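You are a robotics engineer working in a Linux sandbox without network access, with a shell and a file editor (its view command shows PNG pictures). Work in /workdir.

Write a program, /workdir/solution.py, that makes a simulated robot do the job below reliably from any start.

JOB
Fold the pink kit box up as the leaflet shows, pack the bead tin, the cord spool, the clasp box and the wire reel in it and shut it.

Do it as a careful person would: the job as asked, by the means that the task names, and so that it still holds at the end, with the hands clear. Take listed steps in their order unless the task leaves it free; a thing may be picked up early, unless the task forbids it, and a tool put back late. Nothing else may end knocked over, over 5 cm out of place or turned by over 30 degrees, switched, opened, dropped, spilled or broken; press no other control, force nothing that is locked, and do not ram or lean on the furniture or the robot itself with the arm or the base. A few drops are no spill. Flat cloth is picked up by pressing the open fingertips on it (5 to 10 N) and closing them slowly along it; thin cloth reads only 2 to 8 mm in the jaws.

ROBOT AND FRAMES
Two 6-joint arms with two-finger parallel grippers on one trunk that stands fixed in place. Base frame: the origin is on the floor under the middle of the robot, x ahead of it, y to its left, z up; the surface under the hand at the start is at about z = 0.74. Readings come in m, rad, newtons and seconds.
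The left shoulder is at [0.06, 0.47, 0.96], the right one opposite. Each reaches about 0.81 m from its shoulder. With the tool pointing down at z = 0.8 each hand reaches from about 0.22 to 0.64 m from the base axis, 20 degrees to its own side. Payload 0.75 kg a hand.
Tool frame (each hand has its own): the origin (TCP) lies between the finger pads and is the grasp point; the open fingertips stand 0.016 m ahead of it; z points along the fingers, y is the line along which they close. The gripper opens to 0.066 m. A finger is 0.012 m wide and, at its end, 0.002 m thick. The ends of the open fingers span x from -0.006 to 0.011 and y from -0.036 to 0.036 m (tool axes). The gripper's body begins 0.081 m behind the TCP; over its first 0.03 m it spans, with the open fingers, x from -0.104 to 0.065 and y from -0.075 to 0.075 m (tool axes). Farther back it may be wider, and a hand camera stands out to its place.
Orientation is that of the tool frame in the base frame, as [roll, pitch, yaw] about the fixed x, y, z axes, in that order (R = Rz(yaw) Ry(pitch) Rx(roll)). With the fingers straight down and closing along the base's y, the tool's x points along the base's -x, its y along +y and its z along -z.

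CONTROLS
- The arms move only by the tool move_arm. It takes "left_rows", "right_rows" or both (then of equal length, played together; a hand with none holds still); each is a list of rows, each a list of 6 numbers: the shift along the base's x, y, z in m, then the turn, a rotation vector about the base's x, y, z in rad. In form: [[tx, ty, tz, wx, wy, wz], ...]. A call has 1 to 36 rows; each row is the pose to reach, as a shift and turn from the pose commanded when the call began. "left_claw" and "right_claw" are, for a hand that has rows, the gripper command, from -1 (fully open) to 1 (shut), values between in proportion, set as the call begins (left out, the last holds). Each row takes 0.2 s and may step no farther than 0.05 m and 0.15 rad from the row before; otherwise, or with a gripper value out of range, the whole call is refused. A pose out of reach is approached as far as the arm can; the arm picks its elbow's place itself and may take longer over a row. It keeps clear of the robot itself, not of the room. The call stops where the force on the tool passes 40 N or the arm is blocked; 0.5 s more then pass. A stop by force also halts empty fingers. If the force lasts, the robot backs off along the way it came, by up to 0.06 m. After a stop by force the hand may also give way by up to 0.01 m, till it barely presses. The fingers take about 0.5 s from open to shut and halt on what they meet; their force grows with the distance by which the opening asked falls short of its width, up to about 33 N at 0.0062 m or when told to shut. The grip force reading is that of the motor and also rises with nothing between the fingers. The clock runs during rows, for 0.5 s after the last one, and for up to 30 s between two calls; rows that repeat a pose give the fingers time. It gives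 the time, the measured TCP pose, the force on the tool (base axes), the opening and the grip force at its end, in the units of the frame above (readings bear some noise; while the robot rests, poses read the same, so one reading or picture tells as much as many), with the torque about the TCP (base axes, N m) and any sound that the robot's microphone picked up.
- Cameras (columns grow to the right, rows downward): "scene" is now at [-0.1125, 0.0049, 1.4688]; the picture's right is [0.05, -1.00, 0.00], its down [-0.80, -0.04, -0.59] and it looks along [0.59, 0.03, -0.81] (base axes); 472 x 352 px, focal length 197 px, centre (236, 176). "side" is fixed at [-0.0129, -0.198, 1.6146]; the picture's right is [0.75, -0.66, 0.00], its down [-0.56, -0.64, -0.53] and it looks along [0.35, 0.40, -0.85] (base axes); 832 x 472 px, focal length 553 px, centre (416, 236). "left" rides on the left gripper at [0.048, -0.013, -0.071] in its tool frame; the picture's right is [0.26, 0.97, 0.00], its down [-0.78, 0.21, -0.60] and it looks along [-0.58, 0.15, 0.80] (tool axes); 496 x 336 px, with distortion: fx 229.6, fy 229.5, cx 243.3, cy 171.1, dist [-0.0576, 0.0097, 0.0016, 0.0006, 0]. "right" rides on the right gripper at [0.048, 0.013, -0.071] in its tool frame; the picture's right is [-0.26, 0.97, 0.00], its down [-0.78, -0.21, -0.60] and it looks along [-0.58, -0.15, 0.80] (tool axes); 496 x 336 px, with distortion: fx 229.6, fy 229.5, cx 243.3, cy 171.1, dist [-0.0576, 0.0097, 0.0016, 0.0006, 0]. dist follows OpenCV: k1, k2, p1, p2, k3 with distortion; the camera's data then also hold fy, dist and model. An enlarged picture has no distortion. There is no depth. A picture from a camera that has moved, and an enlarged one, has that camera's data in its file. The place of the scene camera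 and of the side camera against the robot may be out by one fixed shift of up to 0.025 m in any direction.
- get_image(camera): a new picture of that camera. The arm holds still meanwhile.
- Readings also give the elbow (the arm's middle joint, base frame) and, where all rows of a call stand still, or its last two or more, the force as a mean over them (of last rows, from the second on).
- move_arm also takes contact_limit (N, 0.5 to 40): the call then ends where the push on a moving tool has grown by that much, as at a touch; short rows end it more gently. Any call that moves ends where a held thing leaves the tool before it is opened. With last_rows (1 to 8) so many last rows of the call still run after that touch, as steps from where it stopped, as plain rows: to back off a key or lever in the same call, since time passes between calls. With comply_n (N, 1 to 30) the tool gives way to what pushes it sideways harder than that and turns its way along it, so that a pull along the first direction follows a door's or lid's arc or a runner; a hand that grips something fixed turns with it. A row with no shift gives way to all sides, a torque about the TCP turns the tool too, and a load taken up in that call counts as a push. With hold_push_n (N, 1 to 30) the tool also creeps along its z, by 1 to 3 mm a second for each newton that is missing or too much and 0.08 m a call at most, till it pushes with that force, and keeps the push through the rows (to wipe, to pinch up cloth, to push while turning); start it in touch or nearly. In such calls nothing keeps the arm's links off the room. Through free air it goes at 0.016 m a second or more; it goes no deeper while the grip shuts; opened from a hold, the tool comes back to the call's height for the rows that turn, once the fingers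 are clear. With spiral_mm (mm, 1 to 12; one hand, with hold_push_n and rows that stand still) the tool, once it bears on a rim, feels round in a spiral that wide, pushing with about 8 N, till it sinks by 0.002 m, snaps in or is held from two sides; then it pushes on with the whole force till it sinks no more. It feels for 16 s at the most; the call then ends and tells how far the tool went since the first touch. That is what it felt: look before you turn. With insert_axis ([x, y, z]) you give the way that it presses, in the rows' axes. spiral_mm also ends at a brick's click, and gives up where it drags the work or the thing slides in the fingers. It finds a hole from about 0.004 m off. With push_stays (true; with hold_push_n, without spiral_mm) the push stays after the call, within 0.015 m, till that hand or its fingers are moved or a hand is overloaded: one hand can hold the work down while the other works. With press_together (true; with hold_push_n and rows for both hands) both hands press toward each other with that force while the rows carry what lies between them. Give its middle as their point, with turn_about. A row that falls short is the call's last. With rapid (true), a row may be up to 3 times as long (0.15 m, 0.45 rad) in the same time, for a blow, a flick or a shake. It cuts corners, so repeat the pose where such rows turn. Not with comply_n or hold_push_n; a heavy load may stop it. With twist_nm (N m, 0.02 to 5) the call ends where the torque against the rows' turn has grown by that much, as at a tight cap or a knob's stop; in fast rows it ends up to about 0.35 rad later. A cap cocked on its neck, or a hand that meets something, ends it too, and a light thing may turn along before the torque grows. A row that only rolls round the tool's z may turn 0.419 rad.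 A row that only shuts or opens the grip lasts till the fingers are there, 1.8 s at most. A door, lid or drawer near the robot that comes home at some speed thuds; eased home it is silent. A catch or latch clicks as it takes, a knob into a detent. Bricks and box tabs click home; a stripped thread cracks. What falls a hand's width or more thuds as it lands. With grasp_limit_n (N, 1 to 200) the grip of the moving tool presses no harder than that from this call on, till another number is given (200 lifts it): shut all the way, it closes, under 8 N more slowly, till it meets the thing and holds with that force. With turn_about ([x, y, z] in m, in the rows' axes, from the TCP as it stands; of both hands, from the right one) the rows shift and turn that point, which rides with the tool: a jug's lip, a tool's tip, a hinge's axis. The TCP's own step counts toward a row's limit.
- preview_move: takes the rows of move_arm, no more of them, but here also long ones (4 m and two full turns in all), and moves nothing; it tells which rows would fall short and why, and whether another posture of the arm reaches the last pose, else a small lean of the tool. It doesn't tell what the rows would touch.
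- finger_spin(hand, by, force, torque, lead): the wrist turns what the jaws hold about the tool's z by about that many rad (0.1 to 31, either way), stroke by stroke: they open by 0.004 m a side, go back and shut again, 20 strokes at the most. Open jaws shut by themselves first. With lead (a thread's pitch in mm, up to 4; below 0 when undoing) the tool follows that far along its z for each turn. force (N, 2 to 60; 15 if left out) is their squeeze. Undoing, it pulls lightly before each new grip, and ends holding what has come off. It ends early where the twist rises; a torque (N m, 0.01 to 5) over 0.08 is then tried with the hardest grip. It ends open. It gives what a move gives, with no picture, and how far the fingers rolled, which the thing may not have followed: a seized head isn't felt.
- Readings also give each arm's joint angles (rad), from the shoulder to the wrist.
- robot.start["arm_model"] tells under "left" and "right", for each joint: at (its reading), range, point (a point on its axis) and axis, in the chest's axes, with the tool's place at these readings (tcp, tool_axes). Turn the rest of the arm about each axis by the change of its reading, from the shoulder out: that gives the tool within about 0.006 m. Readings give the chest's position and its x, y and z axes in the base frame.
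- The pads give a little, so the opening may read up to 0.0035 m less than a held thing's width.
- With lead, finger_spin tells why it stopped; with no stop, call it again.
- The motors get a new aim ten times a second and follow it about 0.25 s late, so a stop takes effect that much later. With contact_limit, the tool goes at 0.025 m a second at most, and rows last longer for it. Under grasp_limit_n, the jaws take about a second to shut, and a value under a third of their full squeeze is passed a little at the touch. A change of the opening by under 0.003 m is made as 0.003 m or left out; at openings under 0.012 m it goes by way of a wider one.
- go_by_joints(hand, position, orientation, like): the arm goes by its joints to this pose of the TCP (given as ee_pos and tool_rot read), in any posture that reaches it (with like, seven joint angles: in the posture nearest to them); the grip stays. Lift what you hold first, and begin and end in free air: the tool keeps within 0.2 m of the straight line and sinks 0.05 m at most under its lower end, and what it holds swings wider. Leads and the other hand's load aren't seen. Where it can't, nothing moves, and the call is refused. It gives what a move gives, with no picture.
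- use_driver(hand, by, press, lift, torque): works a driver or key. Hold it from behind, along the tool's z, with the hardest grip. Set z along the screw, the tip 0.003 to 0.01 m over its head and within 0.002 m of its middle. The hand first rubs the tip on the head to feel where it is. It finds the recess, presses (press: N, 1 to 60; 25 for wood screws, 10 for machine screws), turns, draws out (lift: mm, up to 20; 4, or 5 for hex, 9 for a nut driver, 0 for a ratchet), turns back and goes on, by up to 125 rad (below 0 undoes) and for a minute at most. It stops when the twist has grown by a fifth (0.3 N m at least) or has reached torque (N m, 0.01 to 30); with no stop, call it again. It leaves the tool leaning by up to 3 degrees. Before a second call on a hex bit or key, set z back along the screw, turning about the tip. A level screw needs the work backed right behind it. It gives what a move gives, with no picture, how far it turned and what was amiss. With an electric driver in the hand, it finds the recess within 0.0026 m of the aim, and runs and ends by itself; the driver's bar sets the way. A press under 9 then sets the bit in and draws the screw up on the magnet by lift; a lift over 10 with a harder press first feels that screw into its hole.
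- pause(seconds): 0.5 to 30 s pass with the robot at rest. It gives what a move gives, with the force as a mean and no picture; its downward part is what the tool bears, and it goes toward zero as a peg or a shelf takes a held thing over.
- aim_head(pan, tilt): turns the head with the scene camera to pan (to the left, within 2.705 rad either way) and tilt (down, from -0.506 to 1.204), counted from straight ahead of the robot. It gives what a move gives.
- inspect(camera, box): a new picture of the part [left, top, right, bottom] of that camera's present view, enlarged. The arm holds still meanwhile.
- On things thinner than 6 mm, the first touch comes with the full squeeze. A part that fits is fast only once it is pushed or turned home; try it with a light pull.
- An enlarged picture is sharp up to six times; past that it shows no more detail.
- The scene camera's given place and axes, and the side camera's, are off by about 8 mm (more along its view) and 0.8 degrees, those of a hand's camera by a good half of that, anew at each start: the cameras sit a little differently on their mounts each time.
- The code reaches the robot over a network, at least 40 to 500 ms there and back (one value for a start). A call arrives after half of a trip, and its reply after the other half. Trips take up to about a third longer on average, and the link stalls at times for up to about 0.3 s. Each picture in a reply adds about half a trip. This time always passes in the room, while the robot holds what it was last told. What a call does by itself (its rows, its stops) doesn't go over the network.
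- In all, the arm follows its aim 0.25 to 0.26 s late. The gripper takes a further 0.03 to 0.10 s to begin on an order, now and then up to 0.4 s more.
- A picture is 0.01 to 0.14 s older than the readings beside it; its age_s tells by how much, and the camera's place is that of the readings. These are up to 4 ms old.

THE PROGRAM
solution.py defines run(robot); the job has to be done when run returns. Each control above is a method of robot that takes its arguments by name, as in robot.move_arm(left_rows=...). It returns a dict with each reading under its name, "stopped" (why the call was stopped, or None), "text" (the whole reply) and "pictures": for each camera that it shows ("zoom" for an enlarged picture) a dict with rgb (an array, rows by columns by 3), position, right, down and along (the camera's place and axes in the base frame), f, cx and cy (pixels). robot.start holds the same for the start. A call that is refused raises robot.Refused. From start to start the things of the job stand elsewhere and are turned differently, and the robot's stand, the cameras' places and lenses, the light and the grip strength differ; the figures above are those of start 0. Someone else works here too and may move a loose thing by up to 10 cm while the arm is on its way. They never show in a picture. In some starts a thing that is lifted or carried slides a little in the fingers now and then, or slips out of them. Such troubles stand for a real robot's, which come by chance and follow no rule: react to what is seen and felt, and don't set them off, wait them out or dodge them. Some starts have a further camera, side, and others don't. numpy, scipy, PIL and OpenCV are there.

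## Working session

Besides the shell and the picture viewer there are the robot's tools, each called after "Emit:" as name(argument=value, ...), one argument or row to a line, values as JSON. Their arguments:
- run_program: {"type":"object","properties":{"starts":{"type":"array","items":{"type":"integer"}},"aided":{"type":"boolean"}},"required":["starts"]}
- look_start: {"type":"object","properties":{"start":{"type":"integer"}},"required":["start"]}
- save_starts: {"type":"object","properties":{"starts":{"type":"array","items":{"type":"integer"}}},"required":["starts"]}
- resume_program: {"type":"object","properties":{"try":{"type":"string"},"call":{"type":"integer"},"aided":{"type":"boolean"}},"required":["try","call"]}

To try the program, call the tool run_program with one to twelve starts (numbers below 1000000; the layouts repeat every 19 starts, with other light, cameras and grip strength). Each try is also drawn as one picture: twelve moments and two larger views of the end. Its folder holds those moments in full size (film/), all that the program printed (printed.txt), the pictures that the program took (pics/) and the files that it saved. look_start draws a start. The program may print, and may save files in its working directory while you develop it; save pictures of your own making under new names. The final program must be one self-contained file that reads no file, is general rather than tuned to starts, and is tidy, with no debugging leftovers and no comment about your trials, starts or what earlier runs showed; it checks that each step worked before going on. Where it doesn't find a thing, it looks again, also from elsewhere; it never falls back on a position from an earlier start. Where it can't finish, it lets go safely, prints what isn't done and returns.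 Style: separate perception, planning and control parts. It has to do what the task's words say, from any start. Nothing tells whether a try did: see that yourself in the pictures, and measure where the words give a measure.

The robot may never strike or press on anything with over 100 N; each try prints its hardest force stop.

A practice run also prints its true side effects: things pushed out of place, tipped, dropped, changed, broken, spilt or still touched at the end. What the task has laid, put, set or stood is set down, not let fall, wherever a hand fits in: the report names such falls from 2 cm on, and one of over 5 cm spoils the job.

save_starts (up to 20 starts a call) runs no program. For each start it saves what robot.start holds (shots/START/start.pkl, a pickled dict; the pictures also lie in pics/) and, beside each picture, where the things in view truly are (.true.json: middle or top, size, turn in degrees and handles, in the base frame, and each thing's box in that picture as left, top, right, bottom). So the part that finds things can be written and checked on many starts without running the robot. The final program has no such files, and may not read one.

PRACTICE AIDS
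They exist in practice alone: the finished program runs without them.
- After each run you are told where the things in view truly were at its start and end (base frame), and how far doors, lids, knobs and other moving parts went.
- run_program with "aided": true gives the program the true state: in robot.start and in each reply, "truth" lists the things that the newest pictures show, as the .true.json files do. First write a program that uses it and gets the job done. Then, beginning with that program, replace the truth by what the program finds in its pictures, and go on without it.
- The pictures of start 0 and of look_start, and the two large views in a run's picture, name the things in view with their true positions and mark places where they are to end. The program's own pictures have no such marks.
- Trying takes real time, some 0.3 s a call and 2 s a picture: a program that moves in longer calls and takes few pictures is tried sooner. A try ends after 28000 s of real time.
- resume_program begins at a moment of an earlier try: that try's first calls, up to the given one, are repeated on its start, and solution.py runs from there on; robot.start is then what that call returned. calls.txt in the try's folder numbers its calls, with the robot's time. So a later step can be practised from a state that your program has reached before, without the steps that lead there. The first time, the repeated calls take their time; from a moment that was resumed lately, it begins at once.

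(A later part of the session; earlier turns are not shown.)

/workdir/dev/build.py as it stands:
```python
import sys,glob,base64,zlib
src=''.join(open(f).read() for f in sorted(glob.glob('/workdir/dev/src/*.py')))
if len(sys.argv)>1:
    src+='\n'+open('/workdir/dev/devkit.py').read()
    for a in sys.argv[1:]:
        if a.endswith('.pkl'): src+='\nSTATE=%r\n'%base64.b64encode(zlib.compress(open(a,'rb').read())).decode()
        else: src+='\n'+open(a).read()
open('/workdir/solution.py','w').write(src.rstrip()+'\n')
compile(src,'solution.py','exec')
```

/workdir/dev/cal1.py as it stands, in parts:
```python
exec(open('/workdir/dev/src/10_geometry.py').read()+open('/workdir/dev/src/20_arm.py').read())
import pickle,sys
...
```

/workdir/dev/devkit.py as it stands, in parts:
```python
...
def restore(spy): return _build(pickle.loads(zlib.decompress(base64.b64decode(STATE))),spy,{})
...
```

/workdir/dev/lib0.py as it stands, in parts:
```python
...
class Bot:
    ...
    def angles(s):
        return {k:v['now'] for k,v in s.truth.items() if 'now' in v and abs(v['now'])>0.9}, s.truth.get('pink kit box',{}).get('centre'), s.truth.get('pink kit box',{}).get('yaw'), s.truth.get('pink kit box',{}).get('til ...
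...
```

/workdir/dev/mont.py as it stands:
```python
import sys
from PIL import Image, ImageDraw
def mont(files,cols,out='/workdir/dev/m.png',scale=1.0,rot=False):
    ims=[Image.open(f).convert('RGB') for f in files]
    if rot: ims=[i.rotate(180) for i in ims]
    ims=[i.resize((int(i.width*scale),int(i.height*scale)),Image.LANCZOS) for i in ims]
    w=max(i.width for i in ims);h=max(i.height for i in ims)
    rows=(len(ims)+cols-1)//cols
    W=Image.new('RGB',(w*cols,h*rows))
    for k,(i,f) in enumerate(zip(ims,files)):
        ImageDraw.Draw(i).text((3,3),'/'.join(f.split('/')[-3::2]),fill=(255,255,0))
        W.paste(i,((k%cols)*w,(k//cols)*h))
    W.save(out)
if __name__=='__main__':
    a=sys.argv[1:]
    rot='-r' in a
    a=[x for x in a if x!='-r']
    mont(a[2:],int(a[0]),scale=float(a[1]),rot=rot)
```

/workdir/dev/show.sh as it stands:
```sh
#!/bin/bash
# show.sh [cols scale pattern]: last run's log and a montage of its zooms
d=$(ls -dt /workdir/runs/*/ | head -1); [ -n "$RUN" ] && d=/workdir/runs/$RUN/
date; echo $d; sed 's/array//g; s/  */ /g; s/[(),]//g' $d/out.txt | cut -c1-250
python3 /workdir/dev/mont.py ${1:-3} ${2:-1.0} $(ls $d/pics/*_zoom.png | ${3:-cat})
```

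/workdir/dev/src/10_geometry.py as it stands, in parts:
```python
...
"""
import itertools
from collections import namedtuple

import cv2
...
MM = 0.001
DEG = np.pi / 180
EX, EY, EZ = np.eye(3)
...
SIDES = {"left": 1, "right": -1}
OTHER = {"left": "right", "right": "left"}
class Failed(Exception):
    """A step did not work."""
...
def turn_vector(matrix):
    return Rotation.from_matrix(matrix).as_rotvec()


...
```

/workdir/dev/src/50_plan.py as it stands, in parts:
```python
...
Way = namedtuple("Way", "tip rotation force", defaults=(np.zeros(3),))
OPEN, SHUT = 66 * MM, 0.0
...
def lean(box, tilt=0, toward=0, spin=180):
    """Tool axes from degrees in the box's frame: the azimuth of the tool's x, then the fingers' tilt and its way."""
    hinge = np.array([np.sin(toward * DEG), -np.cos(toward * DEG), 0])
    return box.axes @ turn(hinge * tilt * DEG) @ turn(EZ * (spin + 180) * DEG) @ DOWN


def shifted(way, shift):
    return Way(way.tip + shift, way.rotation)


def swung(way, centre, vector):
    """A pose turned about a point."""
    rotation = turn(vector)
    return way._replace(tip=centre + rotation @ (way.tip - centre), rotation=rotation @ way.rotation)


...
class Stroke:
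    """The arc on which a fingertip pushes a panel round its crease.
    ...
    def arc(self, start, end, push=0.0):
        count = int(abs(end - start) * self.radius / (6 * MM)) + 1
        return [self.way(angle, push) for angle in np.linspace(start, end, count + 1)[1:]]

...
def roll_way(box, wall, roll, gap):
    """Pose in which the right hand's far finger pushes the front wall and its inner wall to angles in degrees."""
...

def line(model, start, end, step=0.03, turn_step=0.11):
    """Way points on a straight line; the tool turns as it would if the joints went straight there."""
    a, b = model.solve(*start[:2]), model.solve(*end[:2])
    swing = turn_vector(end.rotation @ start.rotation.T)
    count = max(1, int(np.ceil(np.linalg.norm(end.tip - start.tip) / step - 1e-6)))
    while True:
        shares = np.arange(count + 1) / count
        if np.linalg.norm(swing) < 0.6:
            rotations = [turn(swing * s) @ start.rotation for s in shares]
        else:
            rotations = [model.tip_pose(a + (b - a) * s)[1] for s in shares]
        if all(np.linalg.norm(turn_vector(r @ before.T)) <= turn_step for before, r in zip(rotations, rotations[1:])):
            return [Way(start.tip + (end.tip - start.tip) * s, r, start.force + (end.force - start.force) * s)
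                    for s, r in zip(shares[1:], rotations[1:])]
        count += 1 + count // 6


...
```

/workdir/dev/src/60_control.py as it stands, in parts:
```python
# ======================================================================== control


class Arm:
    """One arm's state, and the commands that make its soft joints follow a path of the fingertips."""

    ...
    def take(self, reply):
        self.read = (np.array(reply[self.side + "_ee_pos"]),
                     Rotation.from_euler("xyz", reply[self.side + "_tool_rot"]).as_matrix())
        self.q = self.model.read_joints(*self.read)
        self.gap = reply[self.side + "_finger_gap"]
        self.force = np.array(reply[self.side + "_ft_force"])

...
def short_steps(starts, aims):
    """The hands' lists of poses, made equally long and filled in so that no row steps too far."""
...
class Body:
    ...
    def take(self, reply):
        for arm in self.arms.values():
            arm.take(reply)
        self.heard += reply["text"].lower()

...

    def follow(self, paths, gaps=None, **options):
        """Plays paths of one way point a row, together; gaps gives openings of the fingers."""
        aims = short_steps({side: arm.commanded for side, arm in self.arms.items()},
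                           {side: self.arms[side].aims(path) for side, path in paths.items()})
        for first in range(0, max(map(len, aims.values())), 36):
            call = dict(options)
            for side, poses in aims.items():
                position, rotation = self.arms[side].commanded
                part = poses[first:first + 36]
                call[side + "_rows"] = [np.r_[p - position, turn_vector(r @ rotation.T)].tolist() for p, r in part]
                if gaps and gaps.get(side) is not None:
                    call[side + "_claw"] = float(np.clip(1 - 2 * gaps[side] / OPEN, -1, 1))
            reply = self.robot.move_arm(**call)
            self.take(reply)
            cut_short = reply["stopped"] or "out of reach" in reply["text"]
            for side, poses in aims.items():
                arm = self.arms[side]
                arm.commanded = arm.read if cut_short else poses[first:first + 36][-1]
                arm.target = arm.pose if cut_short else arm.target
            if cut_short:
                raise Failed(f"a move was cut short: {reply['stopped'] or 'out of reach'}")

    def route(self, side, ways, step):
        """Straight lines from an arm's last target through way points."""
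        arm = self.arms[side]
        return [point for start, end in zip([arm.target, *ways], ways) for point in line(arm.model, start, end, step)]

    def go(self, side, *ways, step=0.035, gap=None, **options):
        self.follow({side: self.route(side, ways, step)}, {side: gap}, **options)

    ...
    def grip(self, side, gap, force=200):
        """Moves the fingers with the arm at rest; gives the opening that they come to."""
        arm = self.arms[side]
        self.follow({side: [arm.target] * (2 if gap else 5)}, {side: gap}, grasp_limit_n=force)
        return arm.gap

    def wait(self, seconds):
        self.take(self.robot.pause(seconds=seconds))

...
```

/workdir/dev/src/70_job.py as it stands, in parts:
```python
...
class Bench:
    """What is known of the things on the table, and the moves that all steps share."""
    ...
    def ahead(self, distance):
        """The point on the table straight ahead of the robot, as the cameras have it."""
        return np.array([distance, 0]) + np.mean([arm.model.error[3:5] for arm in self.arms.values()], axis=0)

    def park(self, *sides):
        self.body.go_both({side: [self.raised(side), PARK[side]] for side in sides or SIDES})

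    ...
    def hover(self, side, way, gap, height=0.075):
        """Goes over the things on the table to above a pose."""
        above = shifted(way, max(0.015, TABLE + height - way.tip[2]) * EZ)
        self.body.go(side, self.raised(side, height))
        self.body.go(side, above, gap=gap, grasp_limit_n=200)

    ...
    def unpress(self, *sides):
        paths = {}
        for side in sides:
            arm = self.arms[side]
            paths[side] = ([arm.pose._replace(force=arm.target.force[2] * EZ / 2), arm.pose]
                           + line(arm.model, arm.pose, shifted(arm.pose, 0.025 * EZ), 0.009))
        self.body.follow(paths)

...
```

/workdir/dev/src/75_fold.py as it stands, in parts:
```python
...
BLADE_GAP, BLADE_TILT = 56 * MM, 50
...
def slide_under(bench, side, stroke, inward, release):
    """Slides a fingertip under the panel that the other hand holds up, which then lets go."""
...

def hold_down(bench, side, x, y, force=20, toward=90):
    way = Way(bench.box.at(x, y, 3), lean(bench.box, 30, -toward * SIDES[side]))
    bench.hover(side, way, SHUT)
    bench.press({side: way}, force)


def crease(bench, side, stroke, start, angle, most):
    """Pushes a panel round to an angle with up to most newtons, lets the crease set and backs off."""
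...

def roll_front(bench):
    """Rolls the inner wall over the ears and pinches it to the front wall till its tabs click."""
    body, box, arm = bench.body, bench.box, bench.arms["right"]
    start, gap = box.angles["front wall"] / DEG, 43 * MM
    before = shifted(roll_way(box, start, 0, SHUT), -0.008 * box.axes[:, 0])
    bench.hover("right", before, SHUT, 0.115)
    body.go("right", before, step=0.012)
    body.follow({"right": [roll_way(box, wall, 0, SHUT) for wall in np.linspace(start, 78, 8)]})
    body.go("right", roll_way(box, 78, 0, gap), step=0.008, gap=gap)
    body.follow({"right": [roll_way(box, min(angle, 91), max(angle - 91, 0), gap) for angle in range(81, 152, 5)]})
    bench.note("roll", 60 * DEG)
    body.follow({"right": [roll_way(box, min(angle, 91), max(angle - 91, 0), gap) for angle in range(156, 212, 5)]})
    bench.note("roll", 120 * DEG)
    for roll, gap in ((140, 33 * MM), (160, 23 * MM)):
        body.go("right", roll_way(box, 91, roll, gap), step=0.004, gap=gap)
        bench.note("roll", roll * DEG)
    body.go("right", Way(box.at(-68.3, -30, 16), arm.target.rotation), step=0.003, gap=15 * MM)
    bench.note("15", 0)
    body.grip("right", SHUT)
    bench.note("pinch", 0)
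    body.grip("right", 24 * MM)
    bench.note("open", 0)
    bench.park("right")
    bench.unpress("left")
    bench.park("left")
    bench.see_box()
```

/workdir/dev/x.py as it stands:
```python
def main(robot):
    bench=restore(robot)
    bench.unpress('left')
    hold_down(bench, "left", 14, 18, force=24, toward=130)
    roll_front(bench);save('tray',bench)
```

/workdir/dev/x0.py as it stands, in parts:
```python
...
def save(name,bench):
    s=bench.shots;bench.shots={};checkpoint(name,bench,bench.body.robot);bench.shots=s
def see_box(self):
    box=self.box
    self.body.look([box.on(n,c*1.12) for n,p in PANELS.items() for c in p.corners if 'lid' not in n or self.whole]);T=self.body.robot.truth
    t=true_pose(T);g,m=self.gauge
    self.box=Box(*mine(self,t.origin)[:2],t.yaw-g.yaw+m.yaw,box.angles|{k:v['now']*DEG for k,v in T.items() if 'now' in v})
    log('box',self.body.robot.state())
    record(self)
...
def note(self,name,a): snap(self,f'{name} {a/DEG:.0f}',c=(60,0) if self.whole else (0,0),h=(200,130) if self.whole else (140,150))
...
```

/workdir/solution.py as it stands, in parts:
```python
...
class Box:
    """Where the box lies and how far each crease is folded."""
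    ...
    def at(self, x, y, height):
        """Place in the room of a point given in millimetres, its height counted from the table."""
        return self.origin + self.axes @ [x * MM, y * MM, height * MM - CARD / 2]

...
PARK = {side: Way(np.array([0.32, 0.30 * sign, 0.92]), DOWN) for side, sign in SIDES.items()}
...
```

View /workdir/dev/m.png

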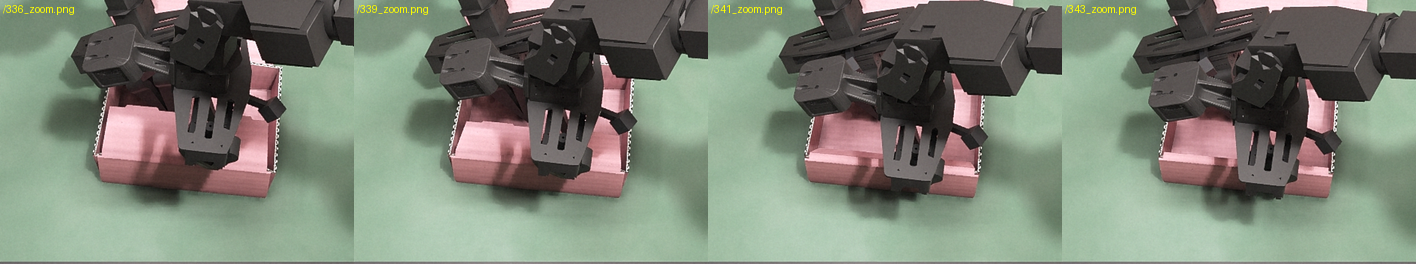

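```bash
cd /workdir && python3 - <<'E'
p='dev/src/60_control.py';s=open(p).read()
a=s.index('    def follow(');b=s.index('    def route(')
s=s[:a]+'''    def follow(self, paths, gaps=None, carrying=False, **options):
        """Plays paths of one way point a row, together; gaps gives openings of the fingers."""
        aims = {side: self.arms[side].aims(path) for side, path in paths.items()}
        for side, gap in (gaps or {}).items():
            if gap is not None:
                options[side + "_claw"] = float(np.clip(1 - 2 * gap / OPEN, -1, 1))
        for _ in range(20):
            aims = short_steps({side: arm.commanded for side, arm in self.arms.items()}, aims)
            played = self.play({side: poses[:MOST_ROWS] for side, poses in aims.items()}, options, carrying)
            aims = {side: poses[played:] for side, poses in aims.items()}
            if not any(aims.values()):
                return
        raise Failed("a move did not come to its end")

    def play(self, aims, options, carrying):
        """One call of move_arm; tells how many rows were played. Card that gives in the jaws may end it early."""
        rows = {}
        for side, poses in aims.items():
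            position, rotation = self.arms[side].commanded
            rows[side + "_rows"] = [np.r_[p - position, turn_vector(r @ rotation.T)].tolist() for p, r in poses]
        reply = self.robot.move_arm(**rows, **options)
        self.take(reply)
        why = reply["stopped"] or ("out of reach" if "out of reach" in reply["text"] else "")
        for side, poses in aims.items():
            self.arms[side].commanded = self.arms[side].read if why else poses[-1]
        if not why:
            return MOST_ROWS
        if "left the tool" in why and not carrying:
            return int(re.search(r"row (\\d+)", why + " row 1")[1]) - 1
        for side in aims:
            self.arms[side].target = self.arms[side].pose
        raise Failed(f"a move was cut short: {why}")

'''+s[b:]
s=s.replace('''# ======================================================================== control

''','''# ======================================================================== control

MOST_ROWS = 36

''')
open(p,'w').write(s)
p='dev/src/10_geometry.py';s=open(p).read()
s=s.replace("import itertools\n","import itertools\nimport re\n")
open(p,'w').write(s)
p='dev/src/75_fold.py';s=open(p).read()
s=s.replace('''    body.go("right", Way(box.at(-68.3, -30, 16), arm.target.rotation), step=0.003, gap=15 * MM)
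    bench.note("15", 0)
''','''    body.go("right", Way(box.at(-68.3, -30, 16), arm.target.rotation), step=0.003)
    bench.note("15", 0)
''')
open(p,'w').write(s)
E
python3 dev/build.py dev/x0.py dev/x.py runs/034_start7/ck_front.pkl
```

```text
(no output)
```

Emit:
resume_program(
  try="034_start7",
  call=273,
  aided=true,
)

```text
start 7: the program ran to its end; ended at 588 s after 30 calls; force stops 0; side effects: kit board was pushed out of place; picture: runs/040_start7/film.png
truly, at the start (base frame, m): pink kit box middle [0.348, 0.189, 0.741], turned -125.0 degrees; bead tin middle [0.381, -0.132, 0.759], turned -5.0 degrees; pink kit box inside top [0.349, 0.188, 0.743], turned -125.0 degrees; cord spool middle [0.302, -0.125, 0.759], turned -5.0 degrees; clasp box middle [0.294, -0.204, 0.759], turned -5.0 degrees; wire reel middle [0.374, -0.212, 0.758], turned -5.0 degrees; pink kit box right side middle [0.284, 0.099, 0.741], turned to 0.0 degrees (shut 90.0, open 0.0); pink kit box right back ear middle [0.361, 0.044, 0.741], turned to 0.0 degrees (shut 90.0, open 0.0); pink kit box back wall middle [0.425, 0.134, 0.741], turned to -0.0 degrees (shut 90.0, open 0.0); goods board middle [0.338, -0.168, 0.745], turned -5.0 degrees; pink kit box right front ear middle [0.204, 0.155, 0.741], turned to -0.0 degrees (shut 90.0, open 0.0); pink kit box front wall middle [0.27, 0.244, 0.741], turned to -0.0 degrees (shut 90.0, open 0.0); pink kit box right lid wing middle [0.443, -0.002, 0.741], turned to 0.0 degrees (shut 90.0, open 0.0); pink kit box wall top middle [0.248, 0.259, 0.741], turned to -0.0 degrees (shut 90.0, open 0.0); pink kit box lid middle [0.499, 0.081, 0.741], turned to 0.0 degrees (shut 90.0, open 0.0); pink kit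 box left side middle [0.411, 0.278, 0.741], turned to 0.0 degrees (shut 90.0, open 0.0)
truly, at the end (base frame, m): pink kit box middle [0.374, 0.013, 0.742], turned -96.0 degrees; bead tin middle [0.367, -0.331, 0.759], turned -5.0 degrees; pink kit box inside top [0.375, 0.013, 0.743], turned -96.0 degrees; cord spool middle [0.287, -0.324, 0.759], turned -5.0 degrees; clasp box middle [0.28, -0.404, 0.759], turned -5.0 degrees; wire reel middle [0.36, -0.41, 0.758], turned -5.0 degrees; goods board middle [0.323, -0.367, 0.745], turned -5.0 degrees; pink kit box left side middle [0.384, 0.101, 0.765], turned to 86.6 degrees (shut 90.0, open 0.0); pink kit box right side middle [0.364, -0.074, 0.765], turned to 86.5 degrees (shut 90.0, open 0.0); pink kit box left front ear middle [0.311, 0.079, 0.767], turned to 87.7 degrees (shut 90.0, open 0.0); pink kit box right front ear middle [0.299, -0.037, 0.767], turned to 89.4 degrees (shut 90.0, open 0.0); pink kit box right back ear middle [0.434, -0.055, 0.767], turned to 91.4 degrees (shut 90.0, open 0.0); pink kit box inner wall middle [0.295, 0.022, 0.799], turned to 36.2 degrees (shut 90.0, open 0.0); pink kit box wall top middle [0.275, 0.024, 0.782], turned to 55.8 degrees (shut 90.0, open 0.0); pink kit box left back ear middle [0.452, 0.066, 0.766], turned to 83.0 degrees (shut 90.0, open 0.0); pink kit box front wall middle [0.288, 0.023, 0.76], turned to 52.8 degrees (shut 90.0, open 0.0)
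truly, parts that move: pink kit box right side turns from 90 (shut) to 0 (open) degrees: 0 at the start, 0 to 90.1 on the way, 86.5 at the end; pink kit box right back ear turns from 90 (shut) to 0 (open) degrees: 0 at the start, 0 to 91.4 on the way, 91.4 at the end; pink kit box back wall turns from 90 (shut) to 0 (open) degrees: -0 at the start, -0 to 0.1 on the way, 0 at the end; pink kit box right front ear turns from 90 (shut) to 0 (open) degrees: -0 at the start, -0 to 107 on the way, 89.4 at the end; pink kit box front wall turns from 90 (shut) to 0 (open) degrees: -0 at the start, -0 to 92.2 on the way, 52.8 at the end; pink kit box right lid wing turns from 90 (shut) to 0 (open) degrees: 0 at the start, 0 to 0 on the way, 0 at the end; pink kit box wall top turns from 90 (shut) to 0 (open) degrees: -0 at the start, -0 to 97.8 on the way, 55.8 at the end; pink kit box lid turns from 90 (shut) to 0 (open) degrees: 0 at the start, 0 to 0 on the way, 0 at the end
```

```bash
cd /workdir && dev/show.sh 4 0.9 "tail -n 4"
```

```text
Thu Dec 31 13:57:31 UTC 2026
/workdir/runs/040_start7/
roll 60 [287 t564] fw=92 iw=12 lbe=83 lfe=108 ls=83 rbe=91 rfe=107 rs=82 wt=45 [0.374 0.013 0.741] -6.0 tilt 0 'l' [16.1 18.8 5.1] [-0.4 -0.8 20.2] 0.0 'r' [-61.6 -28.6 70.6] [-4.7 -4.3 4.8] 43.2
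roll 120 [289 t567] fw=88 iw=21 lbe=83 lfe=90 ls=90 rbe=91 rfe=90 rs=90 wt=97 [0.374 0.013 0.741] -6.0 tilt 0 'l' [16.1 18.8 5. ] [-0.8 -1.5 20.4] 0.0 'r' [-61.  -28.3 35.6] [2.7 1.7 5.7] 43.8
roll 140 [291 t569] fw=88 iw=40 lbe=83 lfe=90 ls=90 rbe=91 rfe=90 rs=90 wt=98 [0.374 0.013 0.741] -6.0 tilt 0 'l' [16.  18.9 5. ] [-0.2 -0.8 21. ] 0.0 'r' [-62.4 -28.5 29.4] [ 2.8 -0.1 7.2] 33.0
roll 160 [293 t571] fw=89 iw=57 lbe=83 lfe=90 ls=90 rbe=91 rfe=90 rs=90 wt=98 [0.374 0.013 0.741] -6.0 tilt 0 'l' [15.9 18.9 5. ] [-0.4 -1.5 20.7] 0.0 'r' [-64.3 -28.7 24.1] [ 3.9 -0.2 7.5] 23.7
15 0 [295 t573] fw=89 iw=65 lbe=83 lfe=90 ls=90 rbe=91 rfe=90 rs=90 wt=95 [0.374 0.013 0.741] -6.0 tilt 0 'l' [15.9 18.8 5. ] [ 0.2 -1.7 19.8] 0.0 'r' [-62.7 -30.  17.4] [0.6 1.9 2.4] 21.8
pinch 0 [297 t575] fw=89 iw=70 lbe=83 lfe=90 ls=90 rbe=91 rfe=90 rs=90 wt=92 [0.374 0.013 0.741] -6.0 tilt 0 'l' [16.  18.9 5. ] [-0.2 -1.9 19.9] 0.0 'r' [-63.2 -31.3 17.3] [0.6 2.2 7.6] 19.2
open 0 [299 t577] fw=89 iw=64 lbe=83 lfe=90 ls=90 rbe=91 rfe=90 rs=90 wt=93 [0.374 0.013 0.741] -6.0 tilt 0 'l' [15.9 18.9 5. ] [-0.4 -0.3 21.4] 0.0 'r' [-62.4 -31.7 17.4] [1.3 1.9 1.3] 22.4
box [303 t587] fw=53 iw=36 lbe=83 lfe=88 ls=87 rbe=91 rfe=89 rs=86 wt=56 [0.374 0.013 0.742] -6.0 tilt 0
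CHECKPOINT tray call 303
```

View /workdir/dev/m.png

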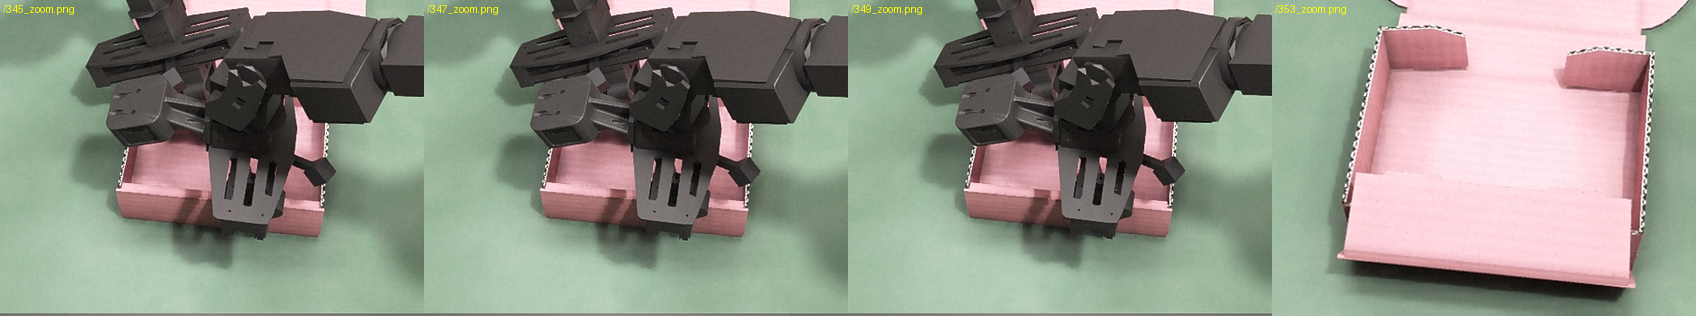

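```bash
cd /workdir && cat > dev/x.py <<'E'
def main(robot):
    bench=restore(robot)
    bench.unpress('left')
    hold_down(bench, "left", 14, 18, force=24, toward=130)
    body, box, arm = bench.body, bench.box, bench.arms["right"]
    start, gap = box.angles["front wall"] / DEG, 43 * MM
    before = shifted(roll_way(box, start, 0, SHUT), -0.008 * box.axes[:, 0])
    bench.hover("right", before, SHUT, 0.115)
    body.go("right", before, step=0.012)
    body.follow({"right": [roll_way(box, wall, 0, SHUT) for wall in np.linspace(start, 78, 8)]})
    body.go("right", roll_way(box, 78, 0, gap), step=0.008, gap=gap)
    body.follow({"right": [roll_way(box, min(angle, 91), max(angle - 91, 0), gap) for angle in range(81, 212, 5)]})
    bench.note("roll", 120 * DEG)
    for roll, gap in ((140, 33 * MM), (160, 23 * MM)):
        body.go("right", roll_way(box, 91, roll, gap), step=0.004, gap=gap)
    w=Way(box.at(-63, -30, 14), arm.target.rotation)
    body.go("right", w, step=0.003)
    bench.note("low", 0);save('low',bench)
    body.grip("right", SHUT)
    bench.note("pinch", 0)
    for a,x in((4,-64),(8,-66),(12,-67),(6,-68),(0,-68),(-6,-68),(0,-68)):
        body.go('right',Way(box.at(x,-30,14),lean(box,a,0,270)),step=0.003)
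        bench.note("rock", a*DEG)
    body.grip("right", 24 * MM)
    bench.note("open", 0)
    bench.park("right")
    bench.unpress("left")
    bench.park("left")
    bench.see_box();save('tray',bench)
E
python3 dev/build.py dev/x0.py dev/x.py runs/034_start7/ck_front.pkl
```

```text
(no output)
```

Emit:
resume_program(
  try="034_start7",
  call=273,
  aided=true,
)

```text
start 7: the program ran to its end; ended at 596 s after 40 calls; force stops 0; side effects: kit board was pushed out of place; picture: runs/041_start7/film.png
truly, at the start (base frame, m): pink kit box middle [0.348, 0.189, 0.741], turned -125.0 degrees; bead tin middle [0.381, -0.132, 0.759], turned -5.0 degrees; pink kit box inside top [0.349, 0.188, 0.743], turned -125.0 degrees; cord spool middle [0.302, -0.125, 0.759], turned -5.0 degrees; clasp box middle [0.294, -0.204, 0.759], turned -5.0 degrees; wire reel middle [0.374, -0.212, 0.758], turned -5.0 degrees; pink kit box right side middle [0.284, 0.099, 0.741], turned to 0.0 degrees (shut 90.0, open 0.0); pink kit box right back ear middle [0.361, 0.044, 0.741], turned to 0.0 degrees (shut 90.0, open 0.0); pink kit box back wall middle [0.425, 0.134, 0.741], turned to -0.0 degrees (shut 90.0, open 0.0); goods board middle [0.338, -0.168, 0.745], turned -5.0 degrees; pink kit box right front ear middle [0.204, 0.155, 0.741], turned to -0.0 degrees (shut 90.0, open 0.0); pink kit box front wall middle [0.27, 0.244, 0.741], turned to -0.0 degrees (shut 90.0, open 0.0); pink kit box right lid wing middle [0.443, -0.002, 0.741], turned to 0.0 degrees (shut 90.0, open 0.0); pink kit box wall top middle [0.248, 0.259, 0.741], turned to -0.0 degrees (shut 90.0, open 0.0); pink kit box lid middle [0.499, 0.081, 0.741], turned to 0.0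 degrees (shut 90.0, open 0.0); pink kit box left side middle [0.411, 0.278, 0.741], turned to 0.0 degrees (shut 90.0, open 0.0)
truly, at the end (base frame, m): pink kit box middle [0.374, 0.013, 0.742], turned -96.0 degrees; bead tin middle [0.367, -0.331, 0.759], turned -5.0 degrees; pink kit box inside top [0.376, 0.013, 0.743], turned -96.0 degrees; cord spool middle [0.287, -0.324, 0.759], turned -5.0 degrees; clasp box middle [0.28, -0.404, 0.759], turned -5.0 degrees; wire reel middle [0.36, -0.41, 0.758], turned -5.0 degrees; goods board middle [0.323, -0.367, 0.745], turned -5.0 degrees; pink kit box right side middle [0.365, -0.074, 0.765], turned to 88.9 degrees (shut 90.0, open 0.0); pink kit box left side middle [0.384, 0.099, 0.765], turned to 88.9 degrees (shut 90.0, open 0.0); pink kit box left front ear middle [0.313, 0.078, 0.766], turned to 89.6 degrees (shut 90.0, open 0.0); pink kit box right front ear middle [0.3, -0.037, 0.766], turned to 89.6 degrees (shut 90.0, open 0.0); pink kit box right back ear middle [0.435, -0.055, 0.765], turned to 91.4 degrees (shut 90.0, open 0.0); pink kit box wall top middle [0.306, 0.02, 0.789], turned to 80.4 degrees (shut 90.0, open 0.0); pink kit box left back ear middle [0.452, 0.065, 0.765], turned to 83.0 degrees (shut 90.0, open 0.0); pink kit box inner wall middle [0.31, 0.02, 0.766], turned to 98.6 degrees (shut 90.0, open 0.0); pink kit box front wall middle [0.303, 0.021, 0.765], turned to 89.5 degrees (shut 90.0, open 0.0)
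truly, parts that move: pink kit box right side turns from 90 (shut) to 0 (open) degrees: 0 at the start, 0 to 90 on the way, 88.9 at the end; pink kit box right back ear turns from 90 (shut) to 0 (open) degrees: 0 at the start, 0 to 91.4 on the way, 91.4 at the end; pink kit box back wall turns from 90 (shut) to 0 (open) degrees: -0 at the start, -0 to -0 on the way, 0 at the end; pink kit box right front ear turns from 90 (shut) to 0 (open) degrees: -0 at the start, -0 to 105.1 on the way, 89.6 at the end; pink kit box front wall turns from 90 (shut) to 0 (open) degrees: -0 at the start, -0 to 91.4 on the way, 89.5 at the end; pink kit box right lid wing turns from 90 (shut) to 0 (open) degrees: 0 at the start, 0 to 0 on the way, 0 at the end; pink kit box wall top turns from 90 (shut) to 0 (open) degrees: -0 at the start, -0 to 96.6 on the way, 80.4 at the end; pink kit box lid turns from 90 (shut) to 0 (open) degrees: 0 at the start, 0 to 0 on the way, 0 at the end
```

```bash
cd /workdir && dev/show.sh 4 0.9 "tail -n 4"
```

```text
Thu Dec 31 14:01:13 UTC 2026
/workdir/runs/041_start7/
roll 120 [287 t566] fw=91 iw=52 lbe=83 lfe=105 ls=85 rbe=91 rfe=105 rs=85 wt=49 [0.374 0.013 0.741] -6.0 tilt 0 'l' [15.9 18.9 4.9] [-2.2 0.4 20.3] 0.0 'r' [-57.2 -28.  47.8] [ 0.5 -3.  20. ] 43.5
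low 0 [291 t570] fw=89 iw=59 lbe=83 lfe=90 ls=90 rbe=91 rfe=90 rs=90 wt=97 [0.374 0.013 0.741] -6.0 tilt 0 'l' [15.8 18.7 5. ] [-2.4 -0.8 19.3] 0.0 'r' [-61.7 -27.9 18. ] [-3.5 -7.3 5.9] 23.4
CHECKPOINT low call 291
pinch 0 [293 t573] fw=89 iw=78 lbe=83 lfe=90 ls=89 rbe=91 rfe=90 rs=89 wt=85 [0.374 0.013 0.741] -6.0 tilt 0 'l' [16.1 19.  5. ] [-1.2 0.5 20.2] 0.0 'r' [-62.9 -27.5 17.7] [-4.2 -6.9 8.2] 18.2
rock 4 [295 t575] fw=89 iw=100 lbe=83 lfe=90 ls=89 rbe=91 rfe=90 rs=89 wt=73 [0.374 0.013 0.741] -6.0 tilt 0 'l' [16.1 19.  5. ] [-2.2 0.4 21.3] 0.0 'r' [-65.8 -27.4 18.3] [ 1.2 5.4 -0.7] 12.5
rock 8 [297 t577] fw=90 iw=110 lbe=83 lfe=90 ls=89 rbe=91 rfe=90 rs=89 wt=70 [0.374 0.013 0.741] -6.0 tilt 0 'l' [16.  18.9 5. ] [-1.6 -0.1 19.9] 0.0 'r' [-67.1 -27.4 18.4] [ 3.2 6.4 -0.1] 9.6
rock 12 [299 t578] fw=90 iw=110 lbe=83 lfe=90 ls=89 rbe=91 rfe=90 rs=89 wt=66 [0.374 0.013 0.741] -6.0 tilt 0 'l' [16.  18.9 5. ] [-1.4 0.  21.1] 0.0 'r' [-66.2 -27.4 18.5] [3.3 7.2 0.4] 11.5
rock 6 [301 t580] fw=90 iw=104 lbe=83 lfe=90 ls=89 rbe=91 rfe=90 rs=89 wt=76 [0.374 0.013 0.741] -6.0 tilt 0 'l' [16.1 18.9 5. ] [-1.1 0.7 20.5] 0.0 'r' [-67.3 -27.3 18. ] [-2.1 -6.8 4. ] 9.0
 >> 302 heard: click click
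rock 0 [303 t582] fw=90 iw=100 lbe=83 lfe=90 ls=89 rbe=91 rfe=90 rs=89 wt=81 [0.374 0.013 0.741] -6.0 tilt 0 'l' [16.1 18.9 5. ] [-2.  -0.4 20.3] 0.0 'r' [-67.5 -27.2 17.3] [-2.7 -5.4 3.4] 8.3
rock -6 [305 t583] fw=90 iw=99 lbe=83 lfe=90 ls=89 rbe=91 rfe=90 rs=89 wt=81 [0.374 0.013 0.741] -6.0 tilt 0 'l' [16.1 18.9 5. ] [-1.4 -0.2 18.8] 0.0 'r' [-67.9 -26.9 17.1] [-2.9 -6.2 2.7] 8.6
rock 0 [307 t584] fw=90 iw=100 lbe=83 lfe=90 ls=89 rbe=91 rfe=90 rs=89 wt=81 [0.374 0.013 0.741] -6.0 tilt 0 'l' [16.1 18.9 5. ] [-0.6 -0.4 21.6] 0.0 'r' [-67.8 -27.2 16.7] [ 2.9 9.  -1.3] 8.3
open 0 [309 t586] fw=90 iw=99 lbe=83 lfe=90 ls=89 rbe=91 rfe=90 rs=89 wt=80 [0.374 0.013 0.741] -6.0 tilt 0 'l' [16.1 18.9 5. ] [-1.7 -0.4 21. ] 0.0 'r' [-68.4 -29.3 15.8] [ 2.7 7.2 -1.3] 24.3
box [313 t596] fw=90 iw=99 lbe=83 lfe=90 ls=89 rbe=91 rfe=90 rs=89 wt=80 [0.374 0.013 0.742] -6.0 tilt 0
CHECKPOINT tray call 313
```

View /workdir/dev/m.png

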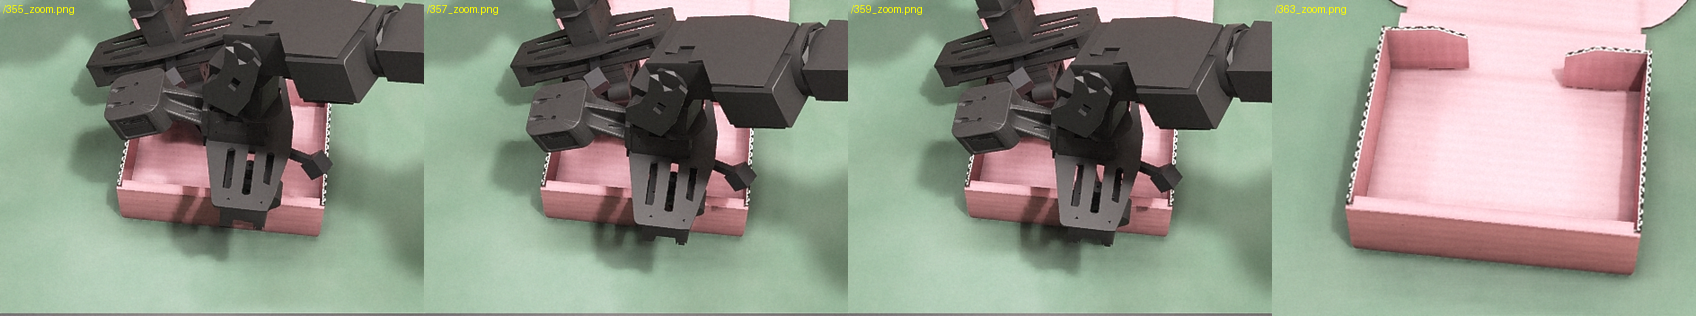

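```bash
cd /workdir && python3 - <<'E'
p='dev/src/75_fold.py';s=open(p).read()
a=s.index('def roll_front(')
s=s[:a]+'''def roll_front(bench):
    """Rolls the inner wall over the ears, pinches it to the front wall and rocks it till its tabs click."""
    body, box, arm = bench.body, bench.box, bench.arms["right"]
    start, gap = box.angles["front wall"] / DEG, 43 * MM
    before = shifted(roll_way(box, start, 0, SHUT), -0.008 * box.axes[:, 0])
    bench.hover("right", before, SHUT, 0.115)
    body.go("right", before, step=0.012)
    body.follow({"right": [roll_way(box, wall, 0, SHUT) for wall in np.linspace(start, 78, 8)]})
    body.go("right", roll_way(box, 78, 0, gap), step=0.008, gap=gap)
    body.follow({"right": [roll_way(box, min(angle, 91), max(angle - 91, 0), gap) for angle in range(81, 212, 5)]})
    for roll, gap in ((140, 33 * MM), (160, 23 * MM)):
        body.go("right", roll_way(box, 91, roll, gap), step=0.004, gap=gap)
    body.go("right", Way(box.at(-63, -30, 14), arm.target.rotation), step=0.003)
    body.heard = ""
    body.grip("right", SHUT)
    for _ in range(3):
        body.go("right", *(Way(box.at(-67.5, -30, 15), lean(box, tilt, 0, 270)) for tilt in (3, 6, 9, 9, 6, 3, 0, -4, 0)))
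        if body.heard.count("click") >= 2:
            break
    body.grip("right", 24 * MM)
    bench.park("right")
    bench.unpress("left")
    bench.park("left")
    bench.see_box()


def take_box(bench, side):
    """Grips the tray's double front wall."""
    way = front_grip(bench.box, side)
    bench.hover(side, way, 28 * MM)
    bench.body.go(side, way, step=0.012)
    if not 5 * MM < bench.body.grip(side, SHUT, 25) < 14 * MM:
        raise Failed("the front wall was missed")


def lift_by_front(bench, side):
    """Brings the tray near the robot and raises the lid off the table; gives the pose in which to let go."""
    take_box(bench, side)
    box = bench.box = Box(*bench.ahead(0.30), 0.0, bench.box.angles)
    way = front_grip(box, side)
    raised = swung(shifted(way, 0.010 * EZ), box.at(-73, 0, 10), -4 * DEG * box.axes[:, 1])
    bench.body.go(side, shifted(bench.arms[side].target, 0.006 * EZ), raised, step=0.008)
    return swung(way, box.at(-73, 0, 0), -2 * DEG * box.axes[:, 1])


def fold_on_lid(bench, side, panel, keys, angle):
    helper, sign = OTHER[side], SIDES[side]
    release = lift_by_front(bench, helper)
    bench.note("lifted", 0)
    slide_under(bench, side, Stroke(bench.box, panel, keys, BLADE_GAP), -sign * bench.box.axes[:, 1], release)
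    hold_down(bench, helper, 178, -12 * sign)
    bench.see_box()
    crease(bench, side, Stroke(bench.box, panel, keys, BLADE_GAP), 10 * DEG, angle, 20)
    bench.body.go(side, bench.raised(side, 0.09))
    bench.unpress(helper)
    bench.park()
    bench.see_box()


def fold_flap(bench):
    fold_on_lid(bench, "right", "lid flap", [(angle, 280, -54, BLADE_TILT, toward, toward + 90)
                                             for angle, toward in ((10, 72), (80, 92))], 92 * DEG)


def fold_wing(bench, side):
    sign = SIDES[side]
    fold_on_lid(bench, side, side + " lid wing", [(angle, 197, y * sign, BLADE_TILT, -90 * sign)
                                                  for angle, y in ((55, 108), (70, 113.5))], 150 * DEG)


def raise_back(bench):
    """Turns the lid up like a page, so that the back wall folds up with it."""
    body = bench.body
    keys = [(angle, 160, -69, BLADE_TILT, 90, spin) for angle, spin in ((10, 180), (85, 265))]
    release = lift_by_front(bench, "left")
    slide_under(bench, "right", Stroke(bench.box, "back wall", keys, BLADE_GAP), bench.box.axes[:, 1], release)
    hold_down(bench, "left", -8, 15, spin=120)
    bench.see_box()
    stroke = Stroke(bench.box, "back wall", keys, BLADE_GAP)
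    body.follow({"right": stroke.arc(4 * DEG, 90 * DEG, 2)})
    body.wait(4)
    bench.note("back", 0)
    body.follow({"right": stroke.arc(90 * DEG, 45 * DEG)})
    body.go("right", shifted(bench.arms["right"].target, -0.07 * bench.box.axes[:, 1]), PARK["right"])
    bench.unpress("left")
    bench.park("left")
    bench.see_box()
'''
s=s.replace('''force=20, toward=90):
    way = Way(bench.box.at(x, y, 3), lean(bench.box, 30, -toward * SIDES[side]))''','''force=20, toward=90, spin=180):
    way = Way(bench.box.at(x, y, 3), lean(bench.box, 30, -toward * SIDES[side], spin))''')
open(p,'w').write(s)
p='dev/src/50_plan.py';s=open(p).read()
s=s.replace('''def line(model''','''def front_grip(box, side):
    return Way(box.at(-68.3, 10 * SIDES[side], 24), lean(box, spin=90 * SIDES[side]))


def line(model''')
open(p,'w').write(s)
open('dev/x.py','w').write('''def main(robot):
    bench=restore(robot);Bench.whole=True
    fold_flap(bench);save('flap',bench)
    fold_wing(bench,'right');fold_wing(bench,'left');save('wings',bench)
''')
E
python3 dev/build.py dev/x0.py dev/x.py runs/041_start7/ck_tray.pkl
```

```text
(no output)
```

Emit:
resume_program(
  try="041_start7",
  call=313,
  aided=true,
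)

```text
start 7: the program ran to its end; ended at 662 s after 31 calls; force stops 0; side effects: kit board was pushed out of place; picture: runs/042_start7/film.png
truly, at the start (base frame, m): pink kit box middle [0.348, 0.189, 0.741], turned -125.0 degrees; bead tin middle [0.381, -0.132, 0.759], turned -5.0 degrees; pink kit box inside top [0.349, 0.188, 0.743], turned -125.0 degrees; cord spool middle [0.302, -0.125, 0.759], turned -5.0 degrees; clasp box middle [0.294, -0.204, 0.759], turned -5.0 degrees; wire reel middle [0.374, -0.212, 0.758], turned -5.0 degrees; pink kit box right side middle [0.284, 0.099, 0.741], turned to 0.0 degrees (shut 90.0, open 0.0); pink kit box right back ear middle [0.361, 0.044, 0.741], turned to 0.0 degrees (shut 90.0, open 0.0); pink kit box back wall middle [0.425, 0.134, 0.741], turned to -0.0 degrees (shut 90.0, open 0.0); goods board middle [0.338, -0.168, 0.745], turned -5.0 degrees; pink kit box right front ear middle [0.204, 0.155, 0.741], turned to -0.0 degrees (shut 90.0, open 0.0); pink kit box front wall middle [0.27, 0.244, 0.741], turned to -0.0 degrees (shut 90.0, open 0.0); pink kit box right lid wing middle [0.443, -0.002, 0.741], turned to 0.0 degrees (shut 90.0, open 0.0); pink kit box wall top middle [0.248, 0.259, 0.741], turned to -0.0 degrees (shut 90.0, open 0.0); pink kit box lid middle [0.499, 0.081, 0.741], turned to 0.0 degrees (shut 90.0, open 0.0); pink kit box left side middle [0.411, 0.278, 0.741], turned to 0.0 degrees (shut 90.0, open 0.0)
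truly, at the end (base frame, m): pink kit box middle [0.287, 0.041, 0.742], turned -102.0 degrees; bead tin middle [0.367, -0.331, 0.759], turned -5.0 degrees; pink kit box inside top [0.288, 0.041, 0.743], turned -102.0 degrees; cord spool middle [0.287, -0.324, 0.759], turned -5.0 degrees; clasp box middle [0.28, -0.404, 0.759], turned -5.0 degrees; wire reel middle [0.36, -0.41, 0.758], turned -5.0 degrees; pink kit box wall top middle [0.22, 0.056, 0.789], turned to 80.1 degrees (shut 90.0, open 0.0); pink kit box inner wall middle [0.223, 0.055, 0.767], turned to 98.9 degrees (shut 90.0, open 0.0); pink kit box front wall middle [0.217, 0.057, 0.765], turned to 89.5 degrees (shut 90.0, open 0.0); pink kit box left front ear middle [0.232, 0.112, 0.766], turned to 89.6 degrees (shut 90.0, open 0.0); pink kit box right front ear middle [0.207, -0.001, 0.766], turned to 89.6 degrees (shut 90.0, open 0.0); pink kit box left side middle [0.305, 0.126, 0.765], turned to 88.9 degrees (shut 90.0, open 0.0); pink kit box right side middle [0.268, -0.044, 0.765], turned to 88.9 degrees (shut 90.0, open 0.0); pink kit box left back ear middle [0.369, 0.085, 0.765], turned to 82.9 degrees (shut 90.0, open 0.0); pink kit box right back ear middle [0.34, -0.033, 0.765], turned to 91.3 degrees (shut 90.0, open 0.0); pink kit box back wall middle [0.38, 0.021, 0.742], turned to -0.0 degrees (shut 90.0, open 0.0)
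truly, parts that move: pink kit box right side turns from 90 (shut) to 0 (open) degrees: 0 at the start, 0 to 90 on the way, 88.9 at the end; pink kit box right back ear turns from 90 (shut) to 0 (open) degrees: 0 at the start, 0 to 91.4 on the way, 91.3 at the end; pink kit box back wall turns from 90 (shut) to 0 (open) degrees: -0 at the start, -0.9 to 2.2 on the way, -0 at the end; pink kit box right front ear turns from 90 (shut) to 0 (open) degrees: -0 at the start, -0 to 105.1 on the way, 89.6 at the end; pink kit box front wall turns from 90 (shut) to 0 (open) degrees: -0 at the start, -0 to 91.4 on the way, 89.5 at the end; pink kit box right lid wing turns from 90 (shut) to 0 (open) degrees: 0 at the start, 0 to 0.4 on the way, 0.4 at the end; pink kit box wall top turns from 90 (shut) to 0 (open) degrees: -0 at the start, -0 to 96.6 on the way, 80.1 at the end; pink kit box lid turns from 90 (shut) to 0 (open) degrees: 0 at the start, 0 to 2.9 on the way, 0 at the end
EXC
```

```bash
cd /workdir && dev/show.sh 4 0.75 "tail -n 12"
```

```text
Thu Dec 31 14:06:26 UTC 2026
/workdir/runs/042_start7/
lifted 0 [319 t609] fw=90 iw=100 lbe=83 lfe=90 ls=89 rbe=91 rfe=90 rs=89 wt=81 [0.299 0.004 0.757] 1.0 tilt 4 'l' [-71.3 9.8 34.7] [ 1.6 -7.1 -3. ] 8.6
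box [333 t632] iw=99 lbe=83 ls=89 l=3 lf=10 rbe=91 rs=89 [0.302 0.005 0.744] 1.0 tilt 1
lid flap 7 N 100 [336 t641] iw=99 lbe=83 ls=89 lf=75 rbe=91 rs=89 [0.295 0.02 0.742] -4.0 tilt 0 'l' [175.5 12.3 3.5] [-0.7 -1.2 16.2] 0.0 'r' [256.4 -42.7 43.2] [-3.2 -7.4 -1.7] 57.0
 !! clearance 3 right rail table call 337
box [341 t654] fw=90 iw=99 lbe=83 lfe=90 ls=89 rbe=91 rs=89 wt=80 [0.287 0.041 0.742] -12.0 tilt 0
CHECKPOINT flap call 341
 >> 344 left hand out of reach approached as far as the arm can: row 5 row 5: the arm would meet the robot's body; short by 0.01 m and 0.0 rad
Traceback most recent call last:
 File "solution.py" line 1198 in run
 try: mainSpyrobot
 ~~~~^^^^^^^^^^^^
 File "solution.py" line 1296 in main
 fold_wingbench'right';fold_wingbench'left';save'wings'bench
 ~~~~~~~~~^^^^^^^^^^^^^^^
 File "solution.py" line 1134 in fold_wing
 fold_on_lidbench side side + " lid wing" [angle 197 y * sign BLADE_TILT -90 * sign
 ~~~~~~~~~~~^^^^^^^^^^^^^^^^^^^^^^^^^^^^^^^^^^^^^^^^^^^^^^^^^^^^^^^^^^^^^^^^^^^^^^^^^^^^^^^^^
 for angle y in 55 108 70 113.5] 150 * DEG
 ^^^^^^^^^^^^^^^^^^^^^^^^^^^^^^^^^^^^^^^^^^^^^^^^^^^^^
 File "solution.py" line 1115 in fold_on_lid
 release = lift_by_frontbench helper
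 File "solution.py" line 1105 in lift_by_front
 take_boxbench side
 ~~~~~~~~^^^^^^^^^^^^^
 File "solution.py" line 1098 in take_box
 bench.body.goside way step=0.012
 ~~~~~~~~~~~~~^^^^^^^^^^^^^^^^^^^^^^^
 File "solution.py" line 724 in go
 self.follow{side: self.routeside ways step} {side: gap} **options
 ~~~~~~~~~~~^^^^^^^^^^^^^^^^^^^^^^^^^^^^^^^^^^^^^^^^^^^^^^^^^^^^^^^^^^^^^^
 File "solution.py" line 1256 in follow
 _followselfpathsgaps**o
 ~~~~~~~^^^^^^^^^^^^^^^^^^^^^
 File "solution.py" line 693 in follow
 played = self.play{side: poses[:MOST_ROWS] for side poses in aims.items} options carrying
 File "solution.py" line 716 in play
 raise Failedf"a move was cut short: {why}"
<run_path>.Failed: a move was cut short: out of reach
```

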